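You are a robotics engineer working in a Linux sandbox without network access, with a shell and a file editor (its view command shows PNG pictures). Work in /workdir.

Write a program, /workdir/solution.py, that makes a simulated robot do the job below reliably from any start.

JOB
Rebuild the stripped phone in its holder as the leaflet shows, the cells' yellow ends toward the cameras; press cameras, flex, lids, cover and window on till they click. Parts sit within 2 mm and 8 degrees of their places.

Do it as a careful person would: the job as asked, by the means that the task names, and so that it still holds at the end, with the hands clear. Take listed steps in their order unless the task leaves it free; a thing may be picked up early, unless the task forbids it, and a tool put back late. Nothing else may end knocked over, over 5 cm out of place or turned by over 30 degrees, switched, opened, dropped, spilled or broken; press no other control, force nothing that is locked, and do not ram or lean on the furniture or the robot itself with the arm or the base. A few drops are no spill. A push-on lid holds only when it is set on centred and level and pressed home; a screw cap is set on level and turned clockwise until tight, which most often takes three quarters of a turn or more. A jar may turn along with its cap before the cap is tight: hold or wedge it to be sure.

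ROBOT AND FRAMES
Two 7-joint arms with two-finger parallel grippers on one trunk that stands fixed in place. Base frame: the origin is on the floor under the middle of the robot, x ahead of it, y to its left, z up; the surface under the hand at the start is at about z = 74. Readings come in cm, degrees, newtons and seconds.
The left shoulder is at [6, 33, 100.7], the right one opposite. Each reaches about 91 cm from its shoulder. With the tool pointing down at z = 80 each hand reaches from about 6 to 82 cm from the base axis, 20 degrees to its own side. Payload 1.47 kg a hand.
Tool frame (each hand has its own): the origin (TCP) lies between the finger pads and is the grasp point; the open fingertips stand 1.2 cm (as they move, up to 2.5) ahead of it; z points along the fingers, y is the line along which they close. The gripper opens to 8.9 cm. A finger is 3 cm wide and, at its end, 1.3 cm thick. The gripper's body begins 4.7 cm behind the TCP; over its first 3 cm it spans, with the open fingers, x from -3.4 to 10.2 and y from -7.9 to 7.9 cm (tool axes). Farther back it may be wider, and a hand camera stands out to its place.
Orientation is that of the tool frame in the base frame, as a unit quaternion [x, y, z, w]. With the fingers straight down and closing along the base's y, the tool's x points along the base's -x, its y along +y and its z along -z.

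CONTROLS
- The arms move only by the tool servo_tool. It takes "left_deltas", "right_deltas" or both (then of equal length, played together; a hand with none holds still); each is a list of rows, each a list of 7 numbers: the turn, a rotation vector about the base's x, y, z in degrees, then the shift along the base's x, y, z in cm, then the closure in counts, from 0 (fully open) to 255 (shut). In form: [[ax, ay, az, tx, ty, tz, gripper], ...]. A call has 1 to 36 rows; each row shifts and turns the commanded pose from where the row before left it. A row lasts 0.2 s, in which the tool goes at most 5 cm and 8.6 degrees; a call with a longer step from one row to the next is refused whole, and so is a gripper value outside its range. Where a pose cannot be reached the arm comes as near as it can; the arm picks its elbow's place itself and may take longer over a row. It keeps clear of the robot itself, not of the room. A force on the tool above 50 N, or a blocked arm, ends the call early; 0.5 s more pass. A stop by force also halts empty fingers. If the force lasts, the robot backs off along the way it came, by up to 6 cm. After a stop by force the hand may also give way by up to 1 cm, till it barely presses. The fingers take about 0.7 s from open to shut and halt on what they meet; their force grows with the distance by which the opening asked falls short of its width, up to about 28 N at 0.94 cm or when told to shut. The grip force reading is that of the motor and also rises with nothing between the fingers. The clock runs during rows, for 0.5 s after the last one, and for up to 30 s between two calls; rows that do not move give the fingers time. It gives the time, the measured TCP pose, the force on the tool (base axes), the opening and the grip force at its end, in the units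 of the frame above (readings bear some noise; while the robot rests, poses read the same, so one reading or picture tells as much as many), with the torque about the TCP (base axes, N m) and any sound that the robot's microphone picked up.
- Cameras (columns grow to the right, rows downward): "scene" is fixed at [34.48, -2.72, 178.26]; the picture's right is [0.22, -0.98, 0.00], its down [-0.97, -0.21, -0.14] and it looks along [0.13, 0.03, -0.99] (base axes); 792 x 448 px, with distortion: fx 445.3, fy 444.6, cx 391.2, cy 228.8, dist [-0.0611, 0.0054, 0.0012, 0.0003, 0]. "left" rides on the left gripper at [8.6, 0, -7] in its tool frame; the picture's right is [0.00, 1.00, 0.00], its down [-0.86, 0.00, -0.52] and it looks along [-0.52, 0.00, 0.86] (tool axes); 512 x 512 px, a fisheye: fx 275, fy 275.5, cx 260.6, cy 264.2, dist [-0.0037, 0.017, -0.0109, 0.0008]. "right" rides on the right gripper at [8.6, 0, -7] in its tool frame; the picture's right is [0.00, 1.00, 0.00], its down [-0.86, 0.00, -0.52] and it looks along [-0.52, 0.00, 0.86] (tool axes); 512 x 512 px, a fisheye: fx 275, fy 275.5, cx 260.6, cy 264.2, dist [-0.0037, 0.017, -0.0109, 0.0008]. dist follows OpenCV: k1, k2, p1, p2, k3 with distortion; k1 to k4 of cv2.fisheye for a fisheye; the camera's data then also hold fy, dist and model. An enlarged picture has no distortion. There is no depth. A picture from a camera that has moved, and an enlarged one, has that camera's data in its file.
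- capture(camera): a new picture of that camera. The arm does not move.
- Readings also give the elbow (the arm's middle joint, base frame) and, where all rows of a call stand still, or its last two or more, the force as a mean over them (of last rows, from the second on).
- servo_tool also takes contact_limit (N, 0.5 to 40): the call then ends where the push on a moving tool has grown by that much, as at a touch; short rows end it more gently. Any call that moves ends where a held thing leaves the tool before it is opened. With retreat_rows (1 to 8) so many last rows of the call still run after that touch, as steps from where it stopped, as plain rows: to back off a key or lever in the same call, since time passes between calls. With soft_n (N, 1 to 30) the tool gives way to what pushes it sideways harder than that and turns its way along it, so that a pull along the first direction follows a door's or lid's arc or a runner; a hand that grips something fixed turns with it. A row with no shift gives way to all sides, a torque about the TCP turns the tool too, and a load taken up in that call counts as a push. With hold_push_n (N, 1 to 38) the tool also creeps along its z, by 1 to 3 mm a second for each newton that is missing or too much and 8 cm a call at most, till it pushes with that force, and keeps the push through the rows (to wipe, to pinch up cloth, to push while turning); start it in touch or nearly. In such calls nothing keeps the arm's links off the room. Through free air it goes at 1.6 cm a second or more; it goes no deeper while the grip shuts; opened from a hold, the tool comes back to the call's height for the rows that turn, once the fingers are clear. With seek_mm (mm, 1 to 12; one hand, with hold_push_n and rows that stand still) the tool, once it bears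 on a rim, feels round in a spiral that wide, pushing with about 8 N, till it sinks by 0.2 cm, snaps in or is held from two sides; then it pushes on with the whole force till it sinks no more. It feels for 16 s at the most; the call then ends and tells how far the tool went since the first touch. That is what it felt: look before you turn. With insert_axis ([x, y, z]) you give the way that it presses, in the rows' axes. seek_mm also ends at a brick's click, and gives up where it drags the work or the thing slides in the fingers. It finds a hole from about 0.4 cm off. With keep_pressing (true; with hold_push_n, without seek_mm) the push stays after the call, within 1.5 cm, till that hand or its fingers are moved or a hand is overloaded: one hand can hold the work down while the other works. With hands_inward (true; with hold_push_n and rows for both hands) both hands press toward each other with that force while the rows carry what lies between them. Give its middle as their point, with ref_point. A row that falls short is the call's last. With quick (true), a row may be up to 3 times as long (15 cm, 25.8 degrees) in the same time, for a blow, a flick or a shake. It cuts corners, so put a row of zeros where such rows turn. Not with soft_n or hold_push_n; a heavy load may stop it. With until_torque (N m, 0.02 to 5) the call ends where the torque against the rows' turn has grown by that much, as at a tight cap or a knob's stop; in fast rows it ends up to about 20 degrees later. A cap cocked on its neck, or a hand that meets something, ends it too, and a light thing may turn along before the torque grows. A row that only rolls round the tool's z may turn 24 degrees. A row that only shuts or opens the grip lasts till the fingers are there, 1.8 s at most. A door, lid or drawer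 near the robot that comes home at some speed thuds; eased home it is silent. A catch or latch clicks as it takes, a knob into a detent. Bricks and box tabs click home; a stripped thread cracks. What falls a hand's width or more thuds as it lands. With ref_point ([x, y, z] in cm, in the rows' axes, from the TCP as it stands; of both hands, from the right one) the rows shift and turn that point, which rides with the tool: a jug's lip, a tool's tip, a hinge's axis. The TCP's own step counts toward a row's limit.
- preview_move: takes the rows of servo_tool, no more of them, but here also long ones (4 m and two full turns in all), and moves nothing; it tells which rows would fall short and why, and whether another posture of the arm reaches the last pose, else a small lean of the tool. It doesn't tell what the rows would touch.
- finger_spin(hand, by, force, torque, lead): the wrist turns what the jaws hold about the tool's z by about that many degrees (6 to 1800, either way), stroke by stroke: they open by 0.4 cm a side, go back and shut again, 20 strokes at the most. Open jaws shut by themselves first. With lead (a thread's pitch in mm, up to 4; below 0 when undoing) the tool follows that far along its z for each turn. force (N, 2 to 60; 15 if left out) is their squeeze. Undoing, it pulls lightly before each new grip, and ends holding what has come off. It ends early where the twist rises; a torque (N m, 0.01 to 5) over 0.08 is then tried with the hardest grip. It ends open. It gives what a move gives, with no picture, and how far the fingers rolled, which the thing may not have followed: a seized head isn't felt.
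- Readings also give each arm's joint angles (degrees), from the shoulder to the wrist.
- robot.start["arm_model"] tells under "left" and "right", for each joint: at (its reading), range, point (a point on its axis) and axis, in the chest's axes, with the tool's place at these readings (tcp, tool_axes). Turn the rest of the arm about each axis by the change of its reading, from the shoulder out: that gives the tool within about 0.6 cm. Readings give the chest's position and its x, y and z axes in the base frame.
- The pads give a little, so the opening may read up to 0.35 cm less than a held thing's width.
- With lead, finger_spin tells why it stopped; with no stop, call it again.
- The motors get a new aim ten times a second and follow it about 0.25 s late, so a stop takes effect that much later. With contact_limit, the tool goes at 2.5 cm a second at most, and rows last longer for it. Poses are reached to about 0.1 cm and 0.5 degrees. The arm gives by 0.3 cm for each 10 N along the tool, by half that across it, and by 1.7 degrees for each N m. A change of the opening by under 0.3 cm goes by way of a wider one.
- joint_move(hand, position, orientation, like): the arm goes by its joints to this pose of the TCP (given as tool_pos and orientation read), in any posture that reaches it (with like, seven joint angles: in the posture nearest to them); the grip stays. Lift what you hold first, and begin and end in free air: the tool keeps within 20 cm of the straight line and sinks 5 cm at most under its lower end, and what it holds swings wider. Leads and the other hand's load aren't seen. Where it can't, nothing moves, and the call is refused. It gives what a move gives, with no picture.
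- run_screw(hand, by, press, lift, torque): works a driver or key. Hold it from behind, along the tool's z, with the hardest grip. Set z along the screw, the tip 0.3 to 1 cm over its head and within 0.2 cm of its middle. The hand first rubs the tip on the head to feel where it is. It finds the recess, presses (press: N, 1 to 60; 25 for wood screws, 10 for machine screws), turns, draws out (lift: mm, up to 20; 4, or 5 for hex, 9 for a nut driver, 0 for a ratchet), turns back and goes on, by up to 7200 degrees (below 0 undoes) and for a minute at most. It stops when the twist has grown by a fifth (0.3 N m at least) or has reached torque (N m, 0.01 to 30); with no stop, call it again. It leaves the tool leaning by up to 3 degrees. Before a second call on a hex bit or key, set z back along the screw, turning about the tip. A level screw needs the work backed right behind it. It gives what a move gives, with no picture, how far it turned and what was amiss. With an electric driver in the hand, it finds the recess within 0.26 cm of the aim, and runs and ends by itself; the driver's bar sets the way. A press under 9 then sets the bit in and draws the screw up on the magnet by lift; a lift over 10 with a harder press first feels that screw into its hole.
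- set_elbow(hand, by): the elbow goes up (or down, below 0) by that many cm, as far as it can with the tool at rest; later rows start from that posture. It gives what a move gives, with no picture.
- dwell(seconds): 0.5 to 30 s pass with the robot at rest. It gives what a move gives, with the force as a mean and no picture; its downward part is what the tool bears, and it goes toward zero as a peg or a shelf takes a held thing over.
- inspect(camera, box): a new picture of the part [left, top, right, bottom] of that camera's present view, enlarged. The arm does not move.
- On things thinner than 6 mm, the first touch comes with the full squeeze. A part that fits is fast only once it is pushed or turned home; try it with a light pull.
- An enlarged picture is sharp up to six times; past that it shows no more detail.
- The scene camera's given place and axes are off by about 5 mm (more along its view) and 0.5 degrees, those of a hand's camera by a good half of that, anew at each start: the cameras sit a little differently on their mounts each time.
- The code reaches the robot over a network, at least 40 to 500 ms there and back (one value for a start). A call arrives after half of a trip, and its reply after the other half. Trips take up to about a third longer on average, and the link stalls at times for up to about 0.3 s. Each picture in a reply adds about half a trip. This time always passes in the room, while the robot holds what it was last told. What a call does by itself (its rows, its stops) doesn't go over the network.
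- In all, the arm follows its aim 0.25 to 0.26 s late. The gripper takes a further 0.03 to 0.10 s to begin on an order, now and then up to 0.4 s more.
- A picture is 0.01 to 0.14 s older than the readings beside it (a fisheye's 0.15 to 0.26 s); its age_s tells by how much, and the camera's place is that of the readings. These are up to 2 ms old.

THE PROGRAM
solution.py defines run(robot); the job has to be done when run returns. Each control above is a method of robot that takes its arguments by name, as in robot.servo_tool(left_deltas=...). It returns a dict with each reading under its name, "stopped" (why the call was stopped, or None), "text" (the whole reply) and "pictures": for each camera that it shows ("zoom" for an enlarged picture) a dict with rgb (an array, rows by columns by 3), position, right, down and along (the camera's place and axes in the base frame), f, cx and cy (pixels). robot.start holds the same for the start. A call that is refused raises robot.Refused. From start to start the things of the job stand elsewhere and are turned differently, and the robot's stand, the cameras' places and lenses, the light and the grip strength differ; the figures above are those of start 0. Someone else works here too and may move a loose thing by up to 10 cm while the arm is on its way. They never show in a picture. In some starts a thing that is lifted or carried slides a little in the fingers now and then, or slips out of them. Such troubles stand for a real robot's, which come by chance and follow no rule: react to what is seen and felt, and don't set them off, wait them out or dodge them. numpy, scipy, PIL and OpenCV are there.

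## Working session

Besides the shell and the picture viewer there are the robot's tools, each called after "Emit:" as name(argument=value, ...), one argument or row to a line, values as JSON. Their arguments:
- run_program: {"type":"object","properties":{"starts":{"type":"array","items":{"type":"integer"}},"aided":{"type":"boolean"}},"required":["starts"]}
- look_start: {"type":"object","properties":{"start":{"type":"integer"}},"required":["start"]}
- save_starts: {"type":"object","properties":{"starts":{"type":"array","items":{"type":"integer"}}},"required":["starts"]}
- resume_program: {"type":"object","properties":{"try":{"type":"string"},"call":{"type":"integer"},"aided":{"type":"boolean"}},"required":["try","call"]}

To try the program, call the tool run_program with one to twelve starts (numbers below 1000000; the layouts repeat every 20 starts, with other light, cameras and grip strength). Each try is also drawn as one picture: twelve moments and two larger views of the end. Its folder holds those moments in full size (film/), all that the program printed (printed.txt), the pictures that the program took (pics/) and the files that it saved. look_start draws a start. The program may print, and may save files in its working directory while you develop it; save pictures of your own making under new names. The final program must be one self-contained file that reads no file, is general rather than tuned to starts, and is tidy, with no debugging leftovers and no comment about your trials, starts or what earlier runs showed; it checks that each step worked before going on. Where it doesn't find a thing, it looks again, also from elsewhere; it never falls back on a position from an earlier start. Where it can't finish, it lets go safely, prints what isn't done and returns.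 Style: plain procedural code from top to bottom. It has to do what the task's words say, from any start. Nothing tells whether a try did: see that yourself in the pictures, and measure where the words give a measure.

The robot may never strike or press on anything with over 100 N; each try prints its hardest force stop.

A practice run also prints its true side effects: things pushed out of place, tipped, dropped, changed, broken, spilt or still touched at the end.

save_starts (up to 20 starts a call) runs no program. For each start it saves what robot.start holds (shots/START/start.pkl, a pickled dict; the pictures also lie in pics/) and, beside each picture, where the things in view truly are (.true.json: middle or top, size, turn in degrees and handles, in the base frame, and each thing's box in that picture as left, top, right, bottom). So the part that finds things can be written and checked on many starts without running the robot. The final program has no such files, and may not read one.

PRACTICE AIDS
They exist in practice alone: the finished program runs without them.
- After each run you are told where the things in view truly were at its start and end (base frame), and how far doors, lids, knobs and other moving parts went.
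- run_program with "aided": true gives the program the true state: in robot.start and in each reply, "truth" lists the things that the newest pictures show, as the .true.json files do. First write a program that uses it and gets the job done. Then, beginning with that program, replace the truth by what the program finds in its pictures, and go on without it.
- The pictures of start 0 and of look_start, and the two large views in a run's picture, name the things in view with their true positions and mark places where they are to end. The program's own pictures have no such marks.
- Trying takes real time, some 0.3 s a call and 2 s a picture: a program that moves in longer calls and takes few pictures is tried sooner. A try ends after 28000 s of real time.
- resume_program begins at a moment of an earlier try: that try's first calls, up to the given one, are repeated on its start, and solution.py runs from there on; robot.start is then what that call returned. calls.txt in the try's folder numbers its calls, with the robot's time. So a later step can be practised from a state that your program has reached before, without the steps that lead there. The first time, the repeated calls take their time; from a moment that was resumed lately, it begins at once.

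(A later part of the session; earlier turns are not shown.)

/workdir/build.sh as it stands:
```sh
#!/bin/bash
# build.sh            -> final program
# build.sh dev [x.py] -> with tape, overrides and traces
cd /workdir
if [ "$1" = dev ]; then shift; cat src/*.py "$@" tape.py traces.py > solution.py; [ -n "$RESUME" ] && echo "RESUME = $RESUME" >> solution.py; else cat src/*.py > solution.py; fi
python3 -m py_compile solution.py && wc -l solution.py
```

```bash
cd /workdir && cat src/a_head.py src/b_shapes.py src/d_fit.py; cat t52.py
```

```text
"""Rebuild the stripped phone in its holder.

The hand cameras find the holder and the parts by matching shape models to the pictures. Each part
is gripped by its upper edge, lined up with its seat in pictures that show both, set down, pressed
where the job asks for it, and looked at again before the next one is fetched.

Lengths are in cm and angles in degrees. A pose is a 4 x 4 matrix. The phone's own frame has its
origin in the middle of its floor, x toward the cameras and z up.
"""
from functools import cache

import cv2
import numpy as np
from scipy import ndimage, sparse
from scipy.spatial.transform import Rotation

# ---------------------------------------------------------------------------------------------
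# What the things look like
# ---------------------------------------------------------------------------------------------

# A shape is a list of blocks: (x, y, length, width, corner radius, foot, top, colour). A block
# whose foot is at its top is a print. The first block is the body.
SHAPES = {
    "cell": [
        (0, 0, 5.4, 2.4, 0, 0.02, 0.55, "black"),
        (2.295, 0, 0.8, 2.4, 0, 0.55, 0.55, "yellow")],
    "front camera": [
        (0, 0, 0.9, 0.9, 0, 0.03, 0.5, "gold"),
        (0, 0, 0.68, 0.68, 0.34, 0.5, 0.5, "ring"),
        (0, 0, 0.556, 0.556, 0.278, 0.5, 0.5, "glass"),
        (0, 0, 0.2, 0.2, 0.1, 0.5, 0.5, "lens")],
    "earpiece": [
        (0, 0, 0.8, 1.6, 0, 0.025, 0.5, "white"),
        (0, 0, 0.3, 1.1, 0, 0.5, 0.5, "black")],
    "usb board": [
        (0, 0, 1.9, 1.9, 0, 0, 0.15, "blue"),
        (0.65, -0.15, 0.4, 0.9, 0, 0.15, 0.15, "gold"),
        (-0.5, 0, 0.88, 0.98, 0.12, 0.15, 0.5, "silver")],
    "main board": [
        (0, 0, 2.6, 3.2, 0, 0, 0.15, "green"),
        (-1.0, 0.95, 0.4, 0.9, 0, 0.15, 0.15, "gold"),
        (0.2, -0.3, 1.38, 1.88, 0, 0.15, 0.545, "silver"),
        (0.2, -0.3, 1.2, 1.7, 0, 0.545, 0.545, "green"),
        (0.2, -0.05, 0.9, 0.9, 0, 0.545, 0.545, "black"),
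        (0.2, -0.83, 0.7, 0.4, 0, 0.545, 0.545, "black")],
    "zoom camera": [
        (0, 0, 1.2, 1.2, 0, 0.03, 0.7, "silver"),
        (0, 0, 0.91, 0.91, 0.455, 0.7, 0.7, "ring"),
        (0, 0, 0.744, 0.744, 0.372, 0.7, 0.7, "glass"),
        (0, 0, 0.27, 0.27, 0.135, 0.7, 0.7, "lens")],
    "wide camera": [
        (0, 0, 1.5, 1.5, 0, 0, 0.7, "black"),
        (0, 0, 1.136, 1.136, 0.568, 0.7, 0.7, "ring"),
        (0, 0, 0.93, 0.93, 0.465, 0.7, 0.7, "glass"),
        (0, 0, 0.34, 0.34, 0.17, 0.7, 0.7, "lens")],
    "motor": [
        (0, 0, 1.1, 1.1, 0.55, 0.035, 0.5, "silver"),
        (0, 0, 0.6, 0.6, 0.3, 0.5, 0.5, "gold")],
    "loudspeaker": [
        (0, 0, 1.9, 1.4, 0, 0, 0.5, "black"),
        (0, 0, 1.41, 1.0, 0, 0.5, 0.5, "red")],
    "flex": [
        (0, 0, 7.4, 1.0, 0, 0.5, 0.55, "orange")],
    "speaker lid": [
        (0, 0, 2.2, 1.7, 0.12, 0, 0.4, "silver"),
        *[(0.239 * k, 0, 0.097, 0.995, 0, 0.4, 0.4, "black") for k in range(-3, 4)]],
    "copper lid": [
        (0, 0, 1.7, 2.2, 0.12, 0.015, 0.45, "copper")],
    "cover": [
        (0, 0, 12.8, 5.9, 0.55, 0.03, 0.95, "teal"),
        (4.44, 1.81, 3.39, 1.68, 0, 0.95, 0.95, None)],
    "window": [
        (0, 0, 3.76, 2.08, 0.4, 0, 0.4, "black"),
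        *[(x, 0, d, d, d / 2, 0.4, 0.4, colour) for x in (-0.85, 0.85)
          for d, colour in ((1.196, "ring"), (0.978, "glass"), (0.36, "lens"))]],
    "holder": [
        (0, 0, 16.0, 9.6, 0.1, -2.6, -1.55, "grey"),
        *[(x, 0, 1.05, 3.37, 0, -1.55, -0.2, "black") for x in (-6.97, 6.97)],
        (0, 0, 12.79, 5.89, 0.53, -0.15, 0, "grey"),
        *[(x, y, 0.526, 0.526, 0.263, -0.125, -0.12, "silver") for x in (-7, 7) for y in (-1, 1)]],
    "rest": [
        (0, 0, 5.0, 16.0, 0, 0, 0.3, "sky"),
        (0, -5.8, 3.6, 1.8, 0, 0.3, 1.1, "sky"),
        (0, 0, 3.0, 2.6, 0, 0.3, 1.1, "sky"),
        (0, 5.8, 2.6, 3.0, 0, 0.3, 1.1, "sky")],
}

# What more there is to see of a part that lies upside down.
UNDERSIDES = {
    "flex": [(x, 0, 0.55, 0.9, 0, 0.05, 0.5, "black") for x in (-3.425, 3.425)],
    "speaker lid": [(0, 0, 1.94, 1.44, 0, 0.4, 0.4, "silver")],
    "copper lid": [(0, 0, 1.44, 1.94, 0, 0.435, 0.435, "copper")],
    "cover": [(0, 0, 12.48, 5.58, 0.3, 0.92, 0.92, "teal")],
}

# The turn after which a thing looks and fits the same, where that is not half a turn.
SYMMETRY = {"cell": 360, "usb board": 360, "main board": 360, "cover": 360, "holder": 360, "rest": 360,
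            "front camera": 90, "zoom camera": 90, "wide camera": 90, "motor": 1, "motor upside down": 1}

# The shades of each colour, from shadow to glare, in a picture balanced on the table's colour.
TABLE_COLOUR = np.array([165.0, 150.0, 120.0])
COLOURS = {
    "black": ((35, 34, 32), (105, 105, 103)),
    "glass": ((30, 29, 27), (200, 198, 188)),
    "lens": ((45, 53, 92), (65, 75, 117), (130, 134, 152), (200, 200, 203)),
    "ring": ((80, 79, 75), (225, 226, 222)),
    "grey": ((90, 95, 100), (200, 200, 205)),
    "silver": ((155, 152, 142), (255, 255, 250)),
    "white": ((185, 182, 170), (255, 252, 238)),
    "yellow": ((195, 160, 40), (216, 181, 45), (240, 215, 115)),
    "gold": ((150, 112, 30), (215, 172, 55), (230, 220, 120), (235, 237, 195)),
    "copper": ((155, 100, 55), (218, 160, 98), (225, 212, 158)),
    "orange": ((180, 100, 36), (220, 123, 43), (210, 155, 115)),
    "red": ((150, 45, 38), (200, 63, 54), (205, 110, 104)),
    "green": ((42, 90, 52), (55, 120, 68), (112, 143, 113)),
    "blue": ((40, 68, 125), (52, 86, 155), (100, 118, 160)),
    "teal": ((18, 62, 60), (42, 108, 104), (62, 155, 150), (110, 170, 165)),
    "sky": ((65, 115, 165), (100, 155, 210)),
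    "table": ((115, 104, 83), (205, 187, 150)),
}

# Pockets in the phone's floor: x, y, length, width. Their walls have a lead-in.
POCKETS = {
    "left cell": (-0.95, 1.375, 5.46, 2.46),
    "right cell": (-0.95, -1.375, 5.46, 2.46),
    "front camera": (5.55, -2.05, 0.96, 0.96),
    "earpiece": (5.6, -0.2, 0.86, 1.66),
    "usb board": (-5.05, 0.15, 1.96, 1.96),
    "main board": (3.45, -0.95, 2.66, 3.26),
    "zoom camera": (3.55, 1.82, 1.26, 1.26),
    "wide camera": (5.25, 1.82, 1.56, 1.56),
    "motor": (-5.2, 2.0, 1.16, 1.16),
    "loudspeaker": (-5.05, -1.85, 1.96, 1.46),
}
WALL_UPRIGHT, WALL_TOP, WALL_LEAD = 0.137, 0.212, 0.12
FLOOR_HEIGHT = 2.6      # of the phone's floor over the table

# The leaflet's steps in their order: the part, and where its foot is to be.
SEATS = {
    "left cell": ("cell", (-0.95, 1.375, 0.02)),
    "right cell": ("cell", (-0.95, -1.375, 0.02)),
    **{name: (name, (*POCKETS[name][:2], 0.02)) for name in (
        "front camera", "earpiece", "usb board", "main board", "zoom camera", "wide camera", "motor", "loudspeaker")},
    "flex": ("flex", (-0.975, 0, 0.15)),
    "speaker lid": ("speaker lid", (-5.05, -1.85, 0.28)),
    "copper lid": ("copper lid", (3.65, -1.25, 0.18)),
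    "cover": ("cover", (0, 0, 0)),
    "window": ("window", (4.44, 1.81, 0.87)),
}
CLICKING = ("front camera", "zoom camera", "wide camera", "flex", "speaker lid", "copper lid", "cover", "window")

# Beside the holder's shape, the fingers must clear the pockets' walls and the tabs that fix it.
FIXTURES = [(0, 0, 12.8, 5.9, 0, 0, WALL_TOP, None), (0, 0, 2.4, 14.4, 0, -2.6, -2.3, None),
            (0, 0, 0.9, 12.9, 0, -2.6, -1.9, None)]

UP = np.array([0.0, 0.0, 1.0])
NONE = np.zeros(3)


# ---------------------------------------------------------------------------------------------
# Measuring a pose in a picture
# ---------------------------------------------------------------------------------------------
# A view is a dict: rgb (balanced on the table's colour), the camera's pose, f, the centre, the
# hand's pose, and boxes round its fingers.

FINE = np.array([0.15, 0.1, 0.06, 0.04, 0.03])      # how far to look for an edge, round by round


def project(view, points):
    """The pixels of the points, and how many pixels a cm is there."""
    local = (np.asarray(points, float) - view["pose"][:3, 3]) @ view["pose"][:3, :3]
    scale = view["f"] / np.maximum(local[..., 2], 1e-3)
    return local[..., :2] * scale[..., None] + view["centre"], scale


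def in_picture(view, pixels, margin=2):
    return ((pixels > margin) & (pixels < np.array(view["rgb"].shape[1::-1]) - 1 - margin)).all(-1)


def sample(image, pixels):
    pixels = pixels.astype(np.float32)
    return cv2.remap(image, pixels[..., 0], pixels[..., 1], cv2.INTER_LINEAR, borderMode=cv2.BORDER_REPLICATE)


def visible_edges(view, edges, pose, blocks, solids):
    """Those of a thing's edge samples that the view shows when the thing is at the pose."""
    placed = moved_edges(edges, pose)
    eye = view["pose"][:3, 3]
    sight = unit(eye - placed[:, 0])
    shown = ((placed[:, 3] * sight).sum(1) > 0.03) & ((placed[:, 4] * sight).sum(1) <= 0)
    shown &= in_picture(view, project(view, placed[:, 0])[0], 4)
    shown[shown] = ~hidden(placed[shown, 0], eye, solids_of(blocks, pose, -0.02) + view["fingers"] + list(solids))
    return edges[shown]


def find_edges(view, placed, reach):
    """Look across each edge sample, up to reach cm, for the picture's edge. Gives the pixels
    found, the directions looked along and the strength of what was found."""
    pixels, scale = project(view, placed[:, 0])
    along = unit(project(view, placed[:, 0] + 0.01 * placed[:, 1])[0] - pixels)
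    across = along[:, ::-1] * (1, -1)
    across *= np.sign(((project(view, placed[:, 0] + 0.01 * placed[:, 2])[0] - pixels) * across).sum(1))[:, None]
    span = max(reach * np.median(scale), 2.0)
    step = max(0.5, span / 14)
    offsets = np.arange(-int(span / step) - 2, int(span / step) + 3) * step
    line = pixels[:, None] + offsets[:, None] * across[:, None]
    side = along[:, None] * np.clip(0.02 * np.median(scale), 0.6, 2.0)
    profile = sum(sample(view["rgb"], line + k * side) for k in (-1, 0, 1)) / 3
    slope = ndimage.gaussian_filter1d(profile, max(0.8, 0.8 / step), axis=1, order=1, mode="nearest") / step
    known = np.abs(placed[:, 5]).sum(1) > 0
    strength = np.where(known[:, None], (slope * placed[:, None, 5]).sum(2), np.linalg.norm(slope, axis=2))
    peak = (strength[:, 1:-1] >= strength[:, :-2]) & (strength[:, 1:-1] > strength[:, 2:])
    merit = peak * np.sqrt(np.maximum(strength[:, 1:-1], 0)) * np.exp(-0.7 * (offsets[1:-1] / span) ** 2)
    best, row = merit.argmax(1) + 1, np.arange(len(placed))
    a, b, c = strength[row, best - 1], strength[row, best], strength[row, best + 1]
    offset = offsets[best] + step * np.clip((a - c) / (2 * (a - 2 * b + c) - 1e-9), -0.5, 0.5)
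    return pixels + offset[:, None] * across, across, np.where(merit.max(1) > 0, b * max(step, 1.0), 0)


def pull_of(view, shown, pose, edge, reach, faint):
    """What a view's edges ask of the pose, as normal equations, and how well each sample agrees."""
    found, across, strength = edge
    points = apply(pose, shown[:, 0])
    pixels, scale = project(view, points)
    miss = ((found - pixels) * across).sum(1) / scale
    back = -((pixels - view["centre"]) * across).sum(1) / view["f"]
    pull = np.c_[across, back] @ view["pose"][:3, :3].T
    slopes = np.c_[pull, np.radians(np.cross(points - pose[:3, 3], pull))]
    trust, spread = strength ** 2 / (strength ** 2 + faint ** 2), np.maximum(reach / 3, 0.4 / scale)
    weight = trust / (1 + (miss / spread) ** 2) * 20 / len(shown) / np.maximum(spread / 2, 0.01) ** 2
    agreement = trust * np.exp(-0.5 * (miss / np.maximum(0.025, 0.8 / scale)) ** 2)
    return slopes.T * weight @ slopes, slopes.T @ (weight * miss), agreement.mean()


def fit(views, edges, blocks, pose, doubt, reaches, solids=(), prior=None, faint=3.0):
    """Move the pose till the edges lie on those of the views. doubt is how far it may be from the
    prior: three lengths and three angles, in the base's axes. An edge as weak as faint counts
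    half. Gives the pose and the share of the visible edges that the views bear out."""
    prior, stiff, share = pose if prior is None else prior, 1 / np.square(doubt), 0.0
    for reach in reaches:
        shown = [(view, visible_edges(view, edges, pose, blocks, solids)) for view in views]
        shown = [(view, own, find_edges(view, moved_edges(own, pose), reach)) for view, own in shown if len(own) >= 8]
        if not shown:
            return pose, 0.0
        for _ in range(3):
            matrices, vectors, shares = zip(*(pull_of(view, own, pose, edge, reach, faint) for view, own, edge in shown))
            off = np.r_[prior[:3, 3] - pose[:3, 3], turn_of(prior @ inverse(pose))]
            change = np.linalg.solve(sum(matrices) + np.diag(stiff), sum(vectors) + stiff * off)
            pose, share = pose_at(pose[:3, 3] + change[:3], axes=turn(change[3:]) @ pose[:3, :3]), np.mean(shares)
    return pose, share


def fit_among(views, edges, blocks, pose, doubt, solids, shifts):
    """Fit where other edges run close by: from each of the shifts, and keep the best."""
    fits = [fit(views, edges, blocks, shifted(pose, shift), doubt, FINE[1:4], solids, pose, faint=10.0) for shift in shifts]
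    return fit(views, edges, blocks, max(fits, key=lambda found: found[1])[0], doubt, FINE[2:], solids, pose)


import sys,pickle,glob,time,numpy as np,cv2
exec(''.join(open(f).read() for f in sorted(glob.glob('/workdir/src/*.py'))))
LONG = {'cell':'battery cell','motor':'vibration motor','flex':'flex bridge','copper lid':'copper shield lid','cover':'teal back cover','window':'camera window'}
np.set_printoptions(precision=2,suppress=True,linewidth=200)
def cases():
    for f in sorted(glob.glob('tmp/stray_*.pkl')):
        for c in pickle.load(open(f,'rb')):
            c['id']='%s:%d'%(f[-6:-4],c['n'])
            if c['views'] is None: continue
            if len(sys.argv)>1 and c['id'] not in sys.argv[1:] and c['id'][:2] not in sys.argv[1:]: continue
            P=changed_patches(c['before'].astype('f4'),c['now'].astype('f4'))
            if not P: continue
            c['patch']=apply(c['holder'],P[0]); c['views']=[dict(v,rgb=v['rgb'].astype('f4')) for v in c['views']+[c['over']]]
            c['job']=dict(holder=c['holder'],filled=c['filled'],lost=c['lost'],loose=c['loose'])
            T=[t for t in c['truth'] if t['name']==LONG.get(c['part'],c['part'])]
            T=[t for t in T if not(c['part']=='cell' and abs(t['centre'][2]-76.9)<.05 and t.get('yaw')==-90)]
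            c['T']=min(T,key=lambda t:np.hypot(*(np.array(t['centre'][:2])-c['patch'].mean(0)[:2]))) if T else None
            yield c
if __name__=='__main__':
  for c in cases():
    job,part,patch,T=c['job'],c['part'],c['patch'],c['T']; t0=time.process_time()
    middle,(length,width),yaw=cv2.minAreaRect(patch[:,:2].astype('f4'))
    if np.hypot(*(np.array(middle)-c['middle'][:2]))>2.5: print(c['id'],'other place'); continue
    level=top_under(np.array([(*middle,0)]),obstacles(job),table_level(job))
    mid=np.array([*middle,level+MODELS[part]['height']/2])
    fits={n:lying_flat(job,c['views'][0],n,mid) for n in ways_of(job,part)}
    fits={n:lying_anyhow(job,c['views'],n,mid,g,patch) for n,(g,_) in fits.items()}
    names=[n for n,(p,s) in fits.items() if s>(0.45 if n==part else 0.65)]
    best=max(names,key=lambda n:evidence(c['views'],n,*fits[n])) if names else None
    s=' '.join('%s %.2f'%((n[len(part):].split() or ['up'])[-1],f[1]) for n,f in fits.items())
    if best:
        m=middle_of(dict(name=best,pose=fits[best][0])); s+=' -> %s err %s t%.0f'%(best,(m-T['centre']).round(1) if T else None,tilt_of(fits[best][0]))
    print(c['id'],part,s,'| T',T and (np.round(np.array(T['centre'])-c['holder'][:3,3],1).tolist(),T.get('tilt',0)),'%.0fs'%(time.process_time()-t0),flush=True)
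```

```bash
cd /workdir && cat src/e_search.py src/f_arm.py
```

```text
# ---------------------------------------------------------------------------------------------
# Finding a thing in a picture
# ---------------------------------------------------------------------------------------------

DIRECTIONS = 8          # of edges, over half a turn
GLOSSY = ("glass", "lens", "gold")


def colour_table():
    """How well each of 32 x 32 x 32 colours goes with each named colour."""
    def opponent(rgb):
        light = np.mean(rgb, axis=-1) + 40.0
        red, green, blue = np.moveaxis(np.asarray(rgb, float), -1, 0)
        return np.stack([np.log(light) / 0.16, (red - green) / light / 0.085, ((red + green) / 2 - blue) / light / 0.11], -1)

    cube = opponent(np.moveaxis(np.mgrid[4:256:8, 4:256:8, 4:256:8], 0, -1).reshape(-1, 3))
    table = []
    for name, shades in COLOURS.items():
        line = opponent(np.concatenate([np.linspace(a, b, 12) for a, b in zip(shades, shades[1:])]))
        usual = np.linspace(1.25, 0.5 if name in GLOSSY else 1.0, len(line)).clip(0, 1)
        table.append(np.max([w / (1 + np.square(cube - shade).sum(1) / 3) ** 2 for w, shade in zip(usual, line)], axis=0))
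    return np.round(255 * np.array(table)).astype(np.uint8)


LIKENESS = colour_table()


def colour_index(rgb):
    level = np.clip(rgb, 0, 255).astype(np.int32) >> 3
    return (level[..., 0] << 10) + (level[..., 1] << 5) + level[..., 2]


def on_plane(view, pixels, z):
    """Where the rays through the pixels meet the level z."""
    flat = (np.asarray(pixels, float) - view["centre"]) / view["f"]
    rays = np.concatenate([flat, np.ones_like(flat[..., :1])], -1) @ view["pose"][:3, :3].T
    eye = view["pose"][:3, 3]
    return eye + rays * (z - eye[2]) / np.minimum(rays[..., 2:], -0.2)


def plan_of(view, z, low, high):
    """A rectangle of the level z as seen from straight above: its edges and its colours."""
    middle = np.r_[(low + high) / 2, z]
    scale = project(view, middle)[1]
    pitch = 0.05 if scale > 10 else 0.1
    size = np.maximum(((high - low) / pitch).astype(int), 8)
    corners = np.array([(0, 0), (1, 0), (1, 1), (0, 1)]) * size
    pixels = project(view, np.c_[low + corners * pitch, np.full(4, z)])[0]
    warp = cv2.getPerspectiveTransform(pixels.astype(np.float32), corners[:, ::-1].astype(np.float32))
    shape = (int(size[1]), int(size[0]))
    soft = cv2.GaussianBlur(view["rgb"], (0, 0), max(0.35 * pitch * scale, 0.3))
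    rgb = cv2.warpPerspective(soft, warp, shape, borderMode=cv2.BORDER_REPLICATE)
    seen = cv2.warpPerspective(np.ones(soft.shape[:2], np.uint8), warp, shape, flags=cv2.INTER_NEAREST)
    dx, dy = (cv2.Sobel(rgb, cv2.CV_32F, a, 1 - a, scale=1 / 8) for a in (0, 1))
    xx, yy, xy = (np.einsum("ijk,ijk->ij", a, b) for a, b in ((dx, dx), (dy, dy), (dx, dy)))
    power = (xx + yy) * np.float32(max(1.0, 1 / (pitch * scale)) ** 2)
    heading = (cv2.phase(xx - yy, 2 * xy) * np.float32(256 / (2 * np.pi))).astype(np.uint8)
    return dict(view=view, corner=np.r_[low, z], middle=middle, pitch=pitch, seen=seen, heading=heading,
                strong=(255 * power / (power + 120)).astype(np.uint8) * seen, colour=colour_index(rgb), layers={})


def plan_round(view, middle, half):
    return plan_of(view, middle[2], middle[:2] - half, middle[:2] + half)


def busy_plans(view, z, low, high):
    """A plan for each patch within the bounds that shows more than bare table."""
    soft = cv2.GaussianBlur(view["rgb"], (0, 0), 1.0)
    rough = cv2.morphologyEx(soft, cv2.MORPH_GRADIENT, np.ones((3, 3), np.uint8)).max(2) > 16
    _, labels = cv2.connectedComponents(cv2.dilate(rough.astype(np.uint8), np.ones((7, 7), np.uint8)))
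    for index, window in enumerate(ndimage.find_objects(labels)):
        pixels = np.argwhere(labels[window] == index + 1)[::5, ::-1] + (window[1].start, window[0].start)
        places = on_plane(view, pixels, z)[:, :2]
        places = places[((places > low) & (places < high)).all(1)]
        if len(places) > 20:
            yield plan_of(view, z, places.min(0) - 0.4, places.max(0) + 0.4)


def layer_of(plan, factor, index):
    """One direction of edges, or one colour, on a coarser grid; each cell holds the best near it."""
    if (factor, index) not in plan["layers"]:
        if index < DIRECTIONS:
            suits = np.maximum(np.cos(2 * np.pi * (np.arange(256) / 256 - index / DIRECTIONS)), 0) ** 2
            layer = cv2.multiply(plan["strong"], cv2.LUT(plan["heading"], (255 * suits).astype(np.uint8)), scale=1 / 255)
        else:
            layer = LIKENESS[index - DIRECTIONS].take(plan["colour"]) * plan["seen"]
        wide = 1 + (factor * 3 // 4 if index < DIRECTIONS else factor // 2) * 2
        layer = cv2.dilate(cv2.blur(layer, (1 + factor // 8 * 2,) * 2), np.ones((wide, wide), np.uint8))
        plan["layers"][factor, index] = cv2.blur(layer, (factor + 1, factor + 1))[::factor, ::factor].copy()
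    return plan["layers"][factor, index]


def guesses(name, tilts, step):
    """Orientations to try for a thing."""
    period = period_of(name)
    yaws = np.linspace(0, period, int(np.ceil(period / step)), endpoint=False)
    leans = [(tilt * np.cos(a), tilt * np.sin(a), 0) for tilt in tilts
             for a in np.linspace(0, 2 * np.pi, 1 + int(2.2 * np.sqrt(tilt)), endpoint=False)]
    return (turn(leans)[:, None] @ turn(yaws[:, None] * UP)).reshape(-1, 3, 3)


def templates(model, axes, sight, pitch, margin, shape):
    """For each orientation, the cells of the maps where the thing's edges and colours would show
    when its top's middle is at a given cell. Gives the cells' offsets and a sparse weighting."""
    edges, top = model["edges"], UP * model["height"]

    def flatten(points):
        points = np.einsum("tij,mj->tmi", axes, points)
        return (points - sight * points[..., 2:] / sight[2])[..., :2]

    tangents = flatten(edges[:, 1])
    direction = np.round((np.arctan2(tangents[..., 1], tangents[..., 0]) / np.pi + 0.5) * DIRECTIONS) % DIRECTIONS
    facing = np.einsum("tij,i->tj", axes, sight)
    shown = (facing @ edges[:, 3].T > 0.2) & (facing @ edges[:, 4].T <= 0)
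    _, colours, counts = np.unique(model["colours"], return_inverse=True, return_counts=True)
    by_colour = 1 / counts[colours] / len(counts)
    cells = np.round(flatten(np.r_[edges[:, 0], model["spots"]] - top) / pitch).clip(-margin, margin)
    layer = np.c_[direction, np.tile(colours + DIRECTIONS, (len(axes), 1))]
    offsets = ((layer * shape[1] + cells[..., 0]) * shape[2] + cells[..., 1]).astype(int)
    weights = np.c_[shown / (shown.sum(1, keepdims=True) + 1e-9), np.tile(by_colour, (len(axes), 1))]
    weights *= facing[:, 2:] > 0.3
    rows = 2 * np.arange(len(axes))[:, None] + (np.arange(offsets.shape[1]) >= len(edges))
    used, columns = np.unique(offsets, return_inverse=True)
    return used, sparse.csr_matrix((weights.ravel().astype(np.float32), (rows.ravel(), columns.ravel())))


def rough_poses(plan, name, tilts=(0,), count=3):
    """The best few matches of a thing's model in the plan, each with its merit."""
    model = MODELS[name]
    factor = 2 ** int(np.clip(np.log2(model["size"] / 9 / plan["pitch"]), 1, 4))
    pitch = plan["pitch"] * factor
    margin = int(model["radius"] * 1.6 / pitch) + 2
    near = np.ones((int(2 * model["radius"] / pitch) | 1,) * 2, np.uint8)
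    colours = [layer_of(plan, factor, DIRECTIONS + c) for c in np.unique(model["colours"])]
    likely = np.all([cv2.dilate(layer, near) > 60 for layer in colours], axis=0)
    if not likely.any() or np.hypot(*likely.shape) * pitch < 1.5 * model["radius"]:
        return []
    maps = np.array([layer_of(plan, factor, k) for k in range(DIRECTIONS)] + colours)
    cells = np.argwhere(likely & (cv2.blur(maps[:DIRECTIONS].max(0), near.shape) > 25))
    if not len(cells):
        return []
    maps = np.pad(maps, ((0, 0), (margin, margin), (margin, margin))) / np.float32(255)
    axes = guesses(name, tilts, min(12.0, np.degrees(1.4 * pitch / model["radius"])))
    sight = unit(plan["view"]["pose"][:3, 3] - plan["middle"])
    used, weighting = templates(model, axes, sight, pitch, margin, maps.shape)
    starts = (cells[:, 0] + margin) * maps.shape[2] + cells[:, 1] + margin
    merit, which = [], []
    for chunk in np.array_split(starts, 1 + len(starts) * len(used) // 300000):
        sums = weighting @ maps.ravel()[used[:, None] + chunk]
        both = sums[0::2] * sums[1::2]
        merit.append(both.max(0))
        which.append(both.argmax(0))
    merit, which = np.concatenate(merit), np.concatenate(which)
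    found = []
    while len(found) < count and merit.max() > 0.2:
        best = merit.argmax()
        top = plan["corner"] + np.r_[cells[best] * pitch, 0]
        found.append((merit[best], pose_at(top - axes[which[best]][:, 2] * model["height"], axes=axes[which[best]])))
        merit[np.linalg.norm(cells - cells[best], axis=1) * pitch < 0.3 * model["size"]] = 0
    return found


def colour_match(view, model, pose, solids=()):
    """How well the picture's colours go with the thing's, from 0 to 1."""
    points = apply(pose, model["spots"])
    pixels = project(view, points)[0]
    solids = solids_of(model["blocks"], pose, -0.02) + view["fingers"] + list(solids)
    shown = in_picture(view, pixels) & ~hidden(points, view["pose"][:3, 3], solids)
    like = LIKENESS[model["colours"], colour_index(sample(view["rgb"], pixels[None])[0])] / 255
    each = [like[shown & (model["colours"] == c)].mean() for c in np.unique(model["colours"][shown])]
    return np.prod(each) ** (1 / len(each)) if each else 0.0


# ---------------------------------------------------------------------------------------------
# The arms
# ---------------------------------------------------------------------------------------------
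# A hand's pose is its tool's, turned so that z points up and the camera sits at -x. The fingers
# close along y.

FLIP = np.diag([-1.0, 1.0, -1.0, 1.0])
CAMERA = FLIP @ pose_at((8.6, 0, -7), axes=turn((0, -31.16, 0)) @ turn((0, 0, 90)))
SHOULDER = np.array([6.0, 33.0, 100.7])
UPPER_ARM, FOREARM, WRIST_OUT, WRIST_UP = 29.77, 35.12, 7.6, 24.7
ELBOW_OFFSETS = (10.16, 22.91)      # the second and fourth joints' zeros against straight links
OPENING, FINGER_WIDTH, FINGER_THICKNESS = 8.89, 3.0, 1.3


def tip_drop(width):
    """How far the fingertips stand below the hand's origin: they swing on links."""
    return np.sqrt(5.5 ** 2 - (width / 2 - 0.9) ** 2) - 3.0


def finger_solids(pose, width):
    """Boxes round the fingers, as far as they hide things from the hand's camera."""
    blocks = [(0, side * (width / 2 + thick / 2 + 0.03), 3.1, thick, 0, rise - tip_drop(width), 3.0, None)
              for side in (-1, 1) for thick, rise in ((0.9, 0.05), (1.4, 1.5), (3.0, 3.5))]
    return solids_of(blocks, pose)


def tool_pose(reply, name):
    axes = Rotation.from_quat(reply[name + "_orientation"]).as_matrix()
    return pose_at(reply[name + "_tool_pos"], axes=axes) @ FLIP


def new_hand(start, name):
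    return dict(name=name, side=1 if name == "left" else -1, aim=tool_pose(start, name), asked=OPENING,
                reading=start, lens=start["pictures"][name], mount=CAMERA, gain=np.ones(3, np.float32))


def angle_about(axis, start, end):
    return np.degrees(np.arctan2(axis @ np.cross(start, end), start @ end))


def posture(hand, pose):
    """The joint angles that bring the hand to the pose with the elbow straight up from the line
    between shoulder and wrist. None where the pose is out of reach."""
    side, back = hand["side"], pose[:3, 2]
    forearm = flange = apply(pose, UP * WRIST_UP) - SHOULDER * (1, side, 1)
    for _ in range(1 if back[2] > 0.999 else 4):
        offset = unit(forearm - back * (forearm @ back))
        x, y, z = flange - WRIST_OUT * offset
        heading, out, span = np.arctan2(y, x), np.hypot(x, y), np.linalg.norm((x, y, z))
        if out < 14 or span > UPPER_ARM + FOREARM - 0.8:
            return None
        lift = np.arctan2(out, z) - np.arccos((UPPER_ARM ** 2 + span ** 2 - FOREARM ** 2) / (2 * UPPER_ARM * span))
        bend = np.pi - np.arccos((UPPER_ARM ** 2 + FOREARM ** 2 - span ** 2) / (2 * UPPER_ARM * FOREARM))
        second, fourth = np.degrees(lift) - ELBOW_OFFSETS[0], np.degrees(bend) + ELBOW_OFFSETS[1]
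        pitch = np.radians(second + fourth)
        forearm = np.array([np.sin(pitch) * np.cos(heading), np.sin(pitch) * np.sin(heading), np.cos(pitch)])
    fifth = angle_about(forearm, np.array([-np.sin(heading), np.cos(heading), 0]), np.cross(back, offset))
    seventh = angle_about(back, -offset, pose[:3, 0])
    return np.array([-side * np.degrees(heading), second, 0, fourth, -side * fifth, np.degrees(np.arccos(-back @ forearm)), side * seventh])


def elbow_clear(job, hand, joints):
    """Whether the elbow keeps off the wall on the right at all of these joint angles."""
    first, second = np.radians(np.transpose(joints)[:2])
    y = hand["side"] * (SHOULDER[1] - UPPER_ARM * np.sin(second + np.radians(ELBOW_OFFSETS[0])) * np.sin(first))
    return np.min(y) > job["holder"][1, 3] - 35.3


def within_reach(job, hand, pose):
    """Whether the arm gets there without a wrung wrist, and without the elbow, the hand or the
    camera standing out toward the wall on the right or the leaflet behind the work."""
    joints = posture(hand, pose)
    if joints is None or abs(joints[6]) > 160 + tilt_of(pose) / 6 or not elbow_clear(job, hand, joints):
        return False
    if tilt_of(pose) > 15 and joints[3] > 168:
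        return False
    camera, place = apply(pose, CAMERA[:3, 3]) - job["holder"][:3, 3], (pose - job["holder"])[:3, 3]
    return camera[0] < max(21, place[0] + 3 + tilt_of(pose) / 15) and min(camera[1], place[1] - 3) > -40


def touched(reply):
    return "row's line" in str(reply["stopped"])


def width_of(hand):
    return hand["reading"][hand["name"] + "_width"]


def arrived(job, hand, reply, goal):
    """Count the clicks, less the pops that undo them, and note where the hand is now aimed: after
    a touch, on the line it followed."""
    heard = str(reply.get("heard"))
    job["clicks"] += heard.count("snap") + heard.count("click") - heard.count("pop")
    read = tool_pose(reply, hand["name"])
    if touched(reply):
        way = unit((goal - hand["aim"])[:3, 3])
        goal = shifted(goal, way * (way @ (read - goal)[:3, 3]))
    elif reply["stopped"]:
        goal = read
    hand.update(reading=reply, aim=goal)
    return reply


def move(job, hand, goal=None, width=None, step=3.0, rest=1, wait=0, **options):
    """Go straight to the goal and ask the fingers for the width; wait and rest are the rows that
    stand still before and after."""
    goal = hand["aim"] if goal is None else goal
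    before = 255 * (1 - hand["asked"] / OPENING)
    hand["asked"] = hand["asked"] if width is None else float(np.clip(width, 0, OPENING))
    closure = 255 * (1 - hand["asked"] / OPENING)
    change = np.r_[turn_of(goal @ inverse(hand["aim"])), goal[:3, 3] - hand["aim"][:3, 3]]
    count = int(np.clip(np.ceil(max(np.linalg.norm(change[:3]) / 6, np.linalg.norm(change[3:]) / step)), 1, 36 - rest - wait))
    still = [0.0] * 6
    rows = [[*still, before]] * wait + [[*(change / count).tolist(), closure]] * count + [[*still, closure]] * rest
    reply = job["robot"].servo_tool(**{hand["name"] + "_deltas": rows}, **options)
    return arrived(job, hand, reply, goal)


def swing(job, hand, goal):
    """Go to the goal by the joints. Gives why the hand did not get there, if it did not."""
    try:
        reply = job["robot"].joint_move(
            hand=hand["name"], position=goal[:3, 3].tolist(), like=posture(hand, goal).tolist(),
            orientation=Rotation.from_matrix((goal @ FLIP)[:3, :3]).as_quat().tolist())
    except job["robot"].Refused as refusal:
        return str(refusal)
    return arrived(job, hand, reply, goal)["stopped"]


def at_height(pose, z):
    return shifted(pose, UP * (z - pose[2, 3]))


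def travel_height(job):
    """The height of the hand at which what it holds clears the phone."""
    return job["holder"][2, 3] + 5.0


def upright(pose):
    return pose_at(pose[:3, 3], yaw_of(pose))


def leaning(pose, lean):
    """The pose leaning about the line along which the fingers close; above zero, away from the camera."""
    return pose @ pose_at(NONE, axes=turn((0, lean, 0)))


def stages(start, end):
    """Poses on the straight way to the end, some 20 degrees apart."""
    vector = turn_of(end @ inverse(start))
    shares = np.linspace(0, 1, 2 + int(np.linalg.norm(vector) / 24))[1:]
    return [pose_at((start + share * (end - start))[:3, 3], axes=turn(share * vector) @ start[:3, :3]) for share in shares]


def lean_to(job, hand, goal):
    """Change the hand's lean stage by stage, so that the elbow stays in its place. Gives why it
    stopped, if it did."""
    for pose in stages(hand["aim"], goal):
        stopped = posture(hand, pose) is not None and swing(job, hand, pose)
        if stopped:
            return stopped


def rise(job, hand, width=None):
    """Lift the hand to the travel height, and there stand it up if it leans far."""
    stopped = None
    if hand["aim"][2, 3] < travel_height(job) - 1.0 or width is not None:
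        stopped = move(job, hand, at_height(hand["aim"], max(travel_height(job), hand["aim"][2, 3])), width, rest=0)["stopped"]
    return lean_to(job, hand, upright(hand["aim"])) if tilt_of(hand["aim"]) > 30 else stopped


def park(job, hand):
    """Lift the hand and put it aside, out of the other's way."""
    if job["busy"] is hand:
        job["busy"] = None
        rise(job, hand)
        swing(job, hand, inner_pose(job, hand, shifted(hand["aim"], UP * 3)))
    swing(job, hand, pose_at((32, 58, 104), 180) if hand["side"] > 0 else pose_at((45, -34, 104), -90))


def inner_pose(job, hand, pose):
    """The nearest pose in the open middle of the table, with the arm half stretched and the wrist
    turned about the same."""
    middle, shoulder = job["holder"][:2, 3], SHOULDER[:2] * (1, hand["side"])
    out = np.clip(pose[:2, 3], middle + (-50, -26), middle + (10, 28)) - shoulder
    place = shoulder + unit(out) * np.clip(np.linalg.norm(out), 40, 64)
    inner = pose_at(np.r_[place, pose[2, 3]], yaw_of(pose))
    there, here = posture(hand, inner), posture(hand, pose)
    roll = here[6] if here is not None and abs(here[6]) > 110 else there[6]
    return inner @ pose_at(NONE, hand["side"] * wrap(roll - there[6]))


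def travel(job, hand, goal):
    """Bring the hand through free air to the goal: by way of the middle of the table where the
    wrist has far to turn or the elbow would swing out. Gives why it stopped, if it did."""
    if tilt_of(goal) > 30:
        return travel(job, hand, upright(goal)) or lean_to(job, hand, goal)
    if job["busy"] not in (None, hand):
        park(job, job["busy"])
    job["busy"] = hand
    stopped = rise(job, hand)
    if stopped:
        return stopped
    legs, here, there = [goal], posture(hand, hand["aim"]), posture(hand, goal)
    if here is None or abs(here[6] - there[6]) > 45 or not elbow_clear(job, hand, np.linspace(here, there, 9)):
        legs = [inner_pose(job, hand, hand["aim"]), inner_pose(job, hand, goal), goal]
    for leg in legs:
        near = np.linalg.norm(leg[:3, 3] - goal[:3, 3]) < 1 or np.linalg.norm(leg[:3, 3] - hand["aim"][:3, 3]) < 1
        if leg is goal or not near:
            stopped = swing(job, hand, leg)
            if stopped:
                return stopped


def picture_of(job, hand, box):
    """An enlarged view from the hand's camera."""
    picture = job["robot"].inspect(camera=hand["name"], box=[int(v) for v in box])["pictures"]["zoom"]
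    axes = Rotation.from_matrix(np.transpose([picture[k] for k in ("right", "down", "along")])).as_matrix()
    told, read = pose_at(picture["position"], axes=axes) @ inverse(CAMERA), tool_pose(hand["reading"], hand["name"])
    pose = pose_at((told + read)[:3, 3] / 2, axes=turn(turn_of(told @ inverse(read)) / 2) @ read[:3, :3])
    return dict(rgb=picture["rgb"] * hand["gain"], pose=pose @ hand["mount"], f=picture["f"], hand=pose,
                centre=np.array([picture["cx"], picture["cy"]]), fingers=finger_solids(pose, width_of(hand)))


def look_at(job, hand, middle, radius):
    """An enlarged view of what lies within the radius of a point."""
    lens, size = hand["lens"], hand["lens"]["rgb"].shape[0]
    x, y, z = apply(inverse(hand["aim"] @ hand["mount"]), middle)
    off = np.hypot(x, y) + 1e-6
    pixel = np.array([lens["cx"], lens["cy"]]) + lens["f"] * np.arctan2(off, z) * np.array([x, y]) / off
    half = int(np.clip(lens["f"] * np.arctan2(radius, np.hypot(off, z)), 42, 150))
    corner = np.clip(pixel - half, 0, size - 2 * half).astype(int)
    return picture_of(job, hand, (*corner, *(corner + 2 * half)))
```

```bash
cd /workdir && ./build.sh && cat ed.py && cat t53.py && cat traces.py && cat exp8.py && cat exp10.py && ls -la tmp/stray_*
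```

```text
2028 solution.py
def sub(p, old, new):
    p='/workdir/src/'+p+'.py' if '/' not in p else p
    s=open(p).read(); assert s.count(old)==1, (p, old, s.count(old)); open(p,'w').write(s.replace(old,new))
def between(p, start, end, new):
    p='/workdir/src/'+p+'.py'
    s=open(p).read(); a=s.index(start); b=s.index(end,a+1) if end else len(s); open(p,'w').write(s[:a]+new+s[b:])
from t52 import *
ims=[]
for c in cases():
    job,part,patch,T,views=c['job'],c['part'],c['patch'],c['T'],c['views']
    model=MODELS[part]; print(c['id'],T)
    middle,(length,width),yaw=cv2.minAreaRect(patch[:,:2].astype('f4'))
    level=top_under(np.array([(*middle,0)]),obstacles(job),table_level(job)); mid=np.array([*middle,level+model['height']/2]); print('mid',mid)
    best=None
    for a in range(0,360,30) if T.get('tilt',0)>3 else (0,):
        ax=turn(T.get('tilt',0)*turn(UP*a)[:,0])@turn(UP*(T['yaw']+90)); p=pose_at(np.array(T['centre'])-ax[:,2]*model['height']/2,axes=ax)
        r=recognise(job,views,part,p,(1,1,1,15,15,20),(0.3,*FINE[:3]*max(1,model['size']/2.5)))
        if best is None or r[1]>best[1]: best=r
    p=best[0]
    print(' from truth %.2f'%best[1],p[:3,3],'t%.0f'%tilt_of(p),'shares',[round(track([v],part,p,np.full(6,.01),(0.05,))[1],2) for v in views],'colours',[round(colour_match(v,model,p),2) for v in views],'explained %.2f'%explained(patch,part,p))
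    tilts=(0, 18, 35, 50) if model["radius"] < 2.5 else (0, 12, 24, 36)
    for v in views:
        im=v['rgb'].clip(0,255).astype('u1')[...,::-1].copy()
        for x,y in project(v,apply(p,visible_edges(v,model['edges'],p,model['blocks'],())[:,0]))[0]: cv2.circle(im,(int(x),int(y)),2,(0,255,0),-1)
        R=rough_poses(plan_round(v,mid+UP*.4,model['radius']+1.5),part,tilts,count=6)
        print('  ',['%.2f e%.2f y%.0f t%.0f'%(m,explained(patch,part,q),yaw_of(q),tilt_of(q)) for m,q in R])
        for m,q in R[:1]:
            for x,y in project(v,apply(q,visible_edges(v,model['edges'],q,model['blocks'],())[:,0]))[0]: cv2.circle(im,(int(x),int(y)),2,(0,0,255),-1)
        ims.append(cv2.resize(im[::-1,::-1],(420,420),interpolation=cv2.INTER_AREA))
while len(ims)%4: ims.append(ims[0]*0)
cv2.imwrite('tmp/m.png',np.vstack([np.hstack(ims[i:i+4]) for i in range(0,len(ims),4)]))
def TH(t): return '%s %.2f %s' % (t['name'], t['score'], middle_of(t)[:2].round(1))
def PL(r): return r and '%s take %d put %s off %.2f w %.1f room %.2f/%.2f depth %.2f gap %.2f lean %d slant %.0f' % (r['hand']['name'], r['take']['yaw'], r.get('put', {}).get('yaw'), r['take']['offset'], r['take']['width'], r['take']['room'], r.get('put', {}).get('room', 0), r['depth'], r.get('gap', 0), r['take']['lean'], np.degrees(r['take']['slant']))
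LONG = {'cell':'battery cell','motor':'vibration motor','flex':'flex bridge','copper lid':'copper shield lid','cover':'teal back cover','window':'camera window'}
def TR(part):
    T = [t for t in _T.last.get('truth', []) if part in t['name'] or LONG.get(part) == t['name']]
    return ' '.join('TRUE %s top %.2f y%d t%d' % (t['centre'], t['foot_top_z'][1] if 'foot_top_z' in t else 0, t.get('yaw', 0) + 90, t.get('tilt', 0)) for t in T)
_FITS = []
def _keep(name):
    f = globals()[name]
    def g(job, view, name_, *a):
        r = f(job, view, name_, *a); w = name_[len(PART_OF[name_]):].split()
        _FITS.append('%s%s %.2f z%.1f t%.0f' % ('' if name == 'lying_flat' else '2', w[-1] if w else 'up', r[1], r[0][2, 3] - 74, tilt_of(r[0]))); return r
    globals()[name] = g
_keep('lying_flat'); _keep('lying_anyhow')
def _fits():
    s = ', '.join(_FITS); _FITS.clear(); return s
trace('calibrate', lambda r, job, hand: '%s %s %s | %s' % (hand['name'], (hand['mount'] - CAMERA)[:3, 3], turn_of(hand['mount'] @ inverse(CAMERA)), [P(p) for p in r]))
trace('survey', lambda r, job: 'holder %s ' % P(job['holder']) + '; '.join(TH(t) for t in believed(job)))
trace('glance', lambda r, job, hand, pose, point: P(pose))
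trace('changed_patches', lambda r, a, b: [(len(p), p.mean(0)[:2].round(1).tolist(), np.ptp(p, axis=0)[:2].round(1).tolist()) for p in r])
trace('measure', lambda r, job, hand, thing: '%s %s %s %s | %s %s' % (r, thing['name'], P(thing['pose']), 'flat' if thing.get('flat') else 'raised', _fits(), TR(part_of(thing))))
trace('take', lambda r, job, thing, plan: '%s %s => %s w %.2f' % (thing['name'], PL(plan), P(r), _T.last[plan['hand']['name'] + '_width']) + ('' if r is None else ' depth %.2f' % (r[2, 3] + MODELS[thing['name']]['height'] + tip_drop(plan['take']['width']))))
trace('lay_down', lambda r, job, hand, thing, held, *a: '%s %s' % (thing['name'], P(hand['aim'])))
trace('look_for', lambda r, job, part, point: '%s %s: %s %s' % (part, point, '; '.join(TH(t) + ' z%.1f' % (t['pose'][2, 3] - 74) for t in [t for t in job['loose'] if part_of(t) == part][:3]), TR(part)))
trace('roll_over', lambda r, job, thing: TH(thing))
trace('sight_held', lambda r, job, hand, name, held: '%s slid %.2f %.2f' % (P(shifted(r[0], -min((np.array(v[1]) for v in SEATS.values() if v[0] == name), key=lambda p: np.linalg.norm(p - r[0][:3, 3])))), r[1], r[2]))
trace('sight_seated', lambda r, job, hand, seat: '%s %s %.2f' % (seat, P(r[0]), r[1]))
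trace('press', lambda r, job, spot, solids, force, drag=None: '%s %d drag %s clicks %d' % ((spot - job['holder'])[:2, 3], force, drag, job['clicks']))
trace('push', lambda r, job, thing, solids, way: '%s %s %s' % (TH(thing), way, _T.last.get('right_tool_pos')))
trace('settle', lambda r, job, seat: 'SETTLED %s %s' % (seat, r))
trace('slide_clear', lambda r, job, thing: TH(thing))

# let chosen parts fall over the phone, once each, to practise finding them again
_put_in, _dropped = put_in, set()
def put_in(job, seat, plan, held):
    start = job['robot'].start
    key = int(abs(start['left_joint angles'][0]) * 10 + abs(start['left_joint angles'][1]) * 10 + abs(start['right_joint angles'][0]) * 10)
    k = list(SEATS).index(seat)
    if (k + key) % 3 or seat in _dropped:
        return _put_in(job, seat, plan, held)
    _dropped.add(seat)
    rng = np.random.default_rng(key + k)
    hand, name = plan["hand"], SEATS[seat][0]
    yaw = plan["put"]["yaw"] + (yaw_of(held) if period_of(name) == 1 else -plan["take"]["yaw"])
    goal = job["holder"] @ pose_at(np.add(SEATS[seat][1], 0) * (0.5, 0.5, 1) + (rng.uniform(-4, 4), rng.uniform(-4, 4), 0), yaw + rng.uniform(-30, 30)) @ inverse(held)
    goal = above(job, pose_at(goal[:3, 3], yaw_of(goal)))
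    if not within_reach(job, hand, goal) or travel(job, hand, goal):
        return _put_in(job, seat, plan, held)
    move(job, hand, width=width_of(hand) + 0.5, rest=4)
    say('#%d DROP' % len(_T.log), seat, (goal @ held - job['holder'])[:2, 3])
    return False

# move chosen parts far out beside the leaflet, as someone else might, and leave a stale sighting
_install = install
def install(job, seat):
    k = list(SEATS).index(seat)
    if k > 4:
        raise RuntimeError('end of experiment')
    rng = np.random.default_rng(int(job['holder'][0, 3] * 1000) + k)
    thing = locate(job, seat)
    side = rng.choice((-1, 1))
    hand = job['hands'][int(side > 0)]
    hands, job['hands'] = job['hands'], [hand]
    plan = thing and plan_taking(job, thing)
    job['hands'] = hands
    if plan and plan['cost'] < 0.4:
        held = take(job, thing, plan)
        if held is not None:
            clear_sightings(job, thing)
            y = job['holder'][1, 3] + side * rng.uniform(26, 29)
            x = min(job['holder'][0, 3] + rng.uniform(30, 34), 6 + np.sqrt(rng.uniform(74, 78) ** 2 - (abs(y) - 33) ** 2))
            goal = leaning(pose_at((x, y, table_level(job) + 2.9), 180), 28)
            say('PUT', seat, x, y, within_reach(job, hand, goal), within_reach(job, hand, above(job, goal)))
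            travel(job, hand, above(job, goal)); lower(job, hand, goal[2, 3]); let_go(job, hand)
            job['loose'].insert(0, dict(name=thing['name'], pose=pose_at((x - 9, y, table_level(job))), score=0.8))
        else:
            let_go(job, hand)
    return _install(job, seat)
-rw-r--r-- 1 agent agent 46977309 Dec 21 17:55 tmp/stray_031_start61.pkl
-rw-r--r-- 1 agent agent 11269077 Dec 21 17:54 tmp/stray_031_start63.pkl
-rw-r--r-- 1 agent agent 59576580 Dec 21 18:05 tmp/stray_031_start67.pkl
-rw-r--r-- 1 agent agent 29218601 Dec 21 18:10 tmp/stray_031_start68.pkl
-rw-r--r-- 1 agent agent 46708381 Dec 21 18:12 tmp/stray_031_start70.pkl
-rw-r--r-- 1 agent agent 56909146 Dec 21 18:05 tmp/stray_031_start74.pkl
```

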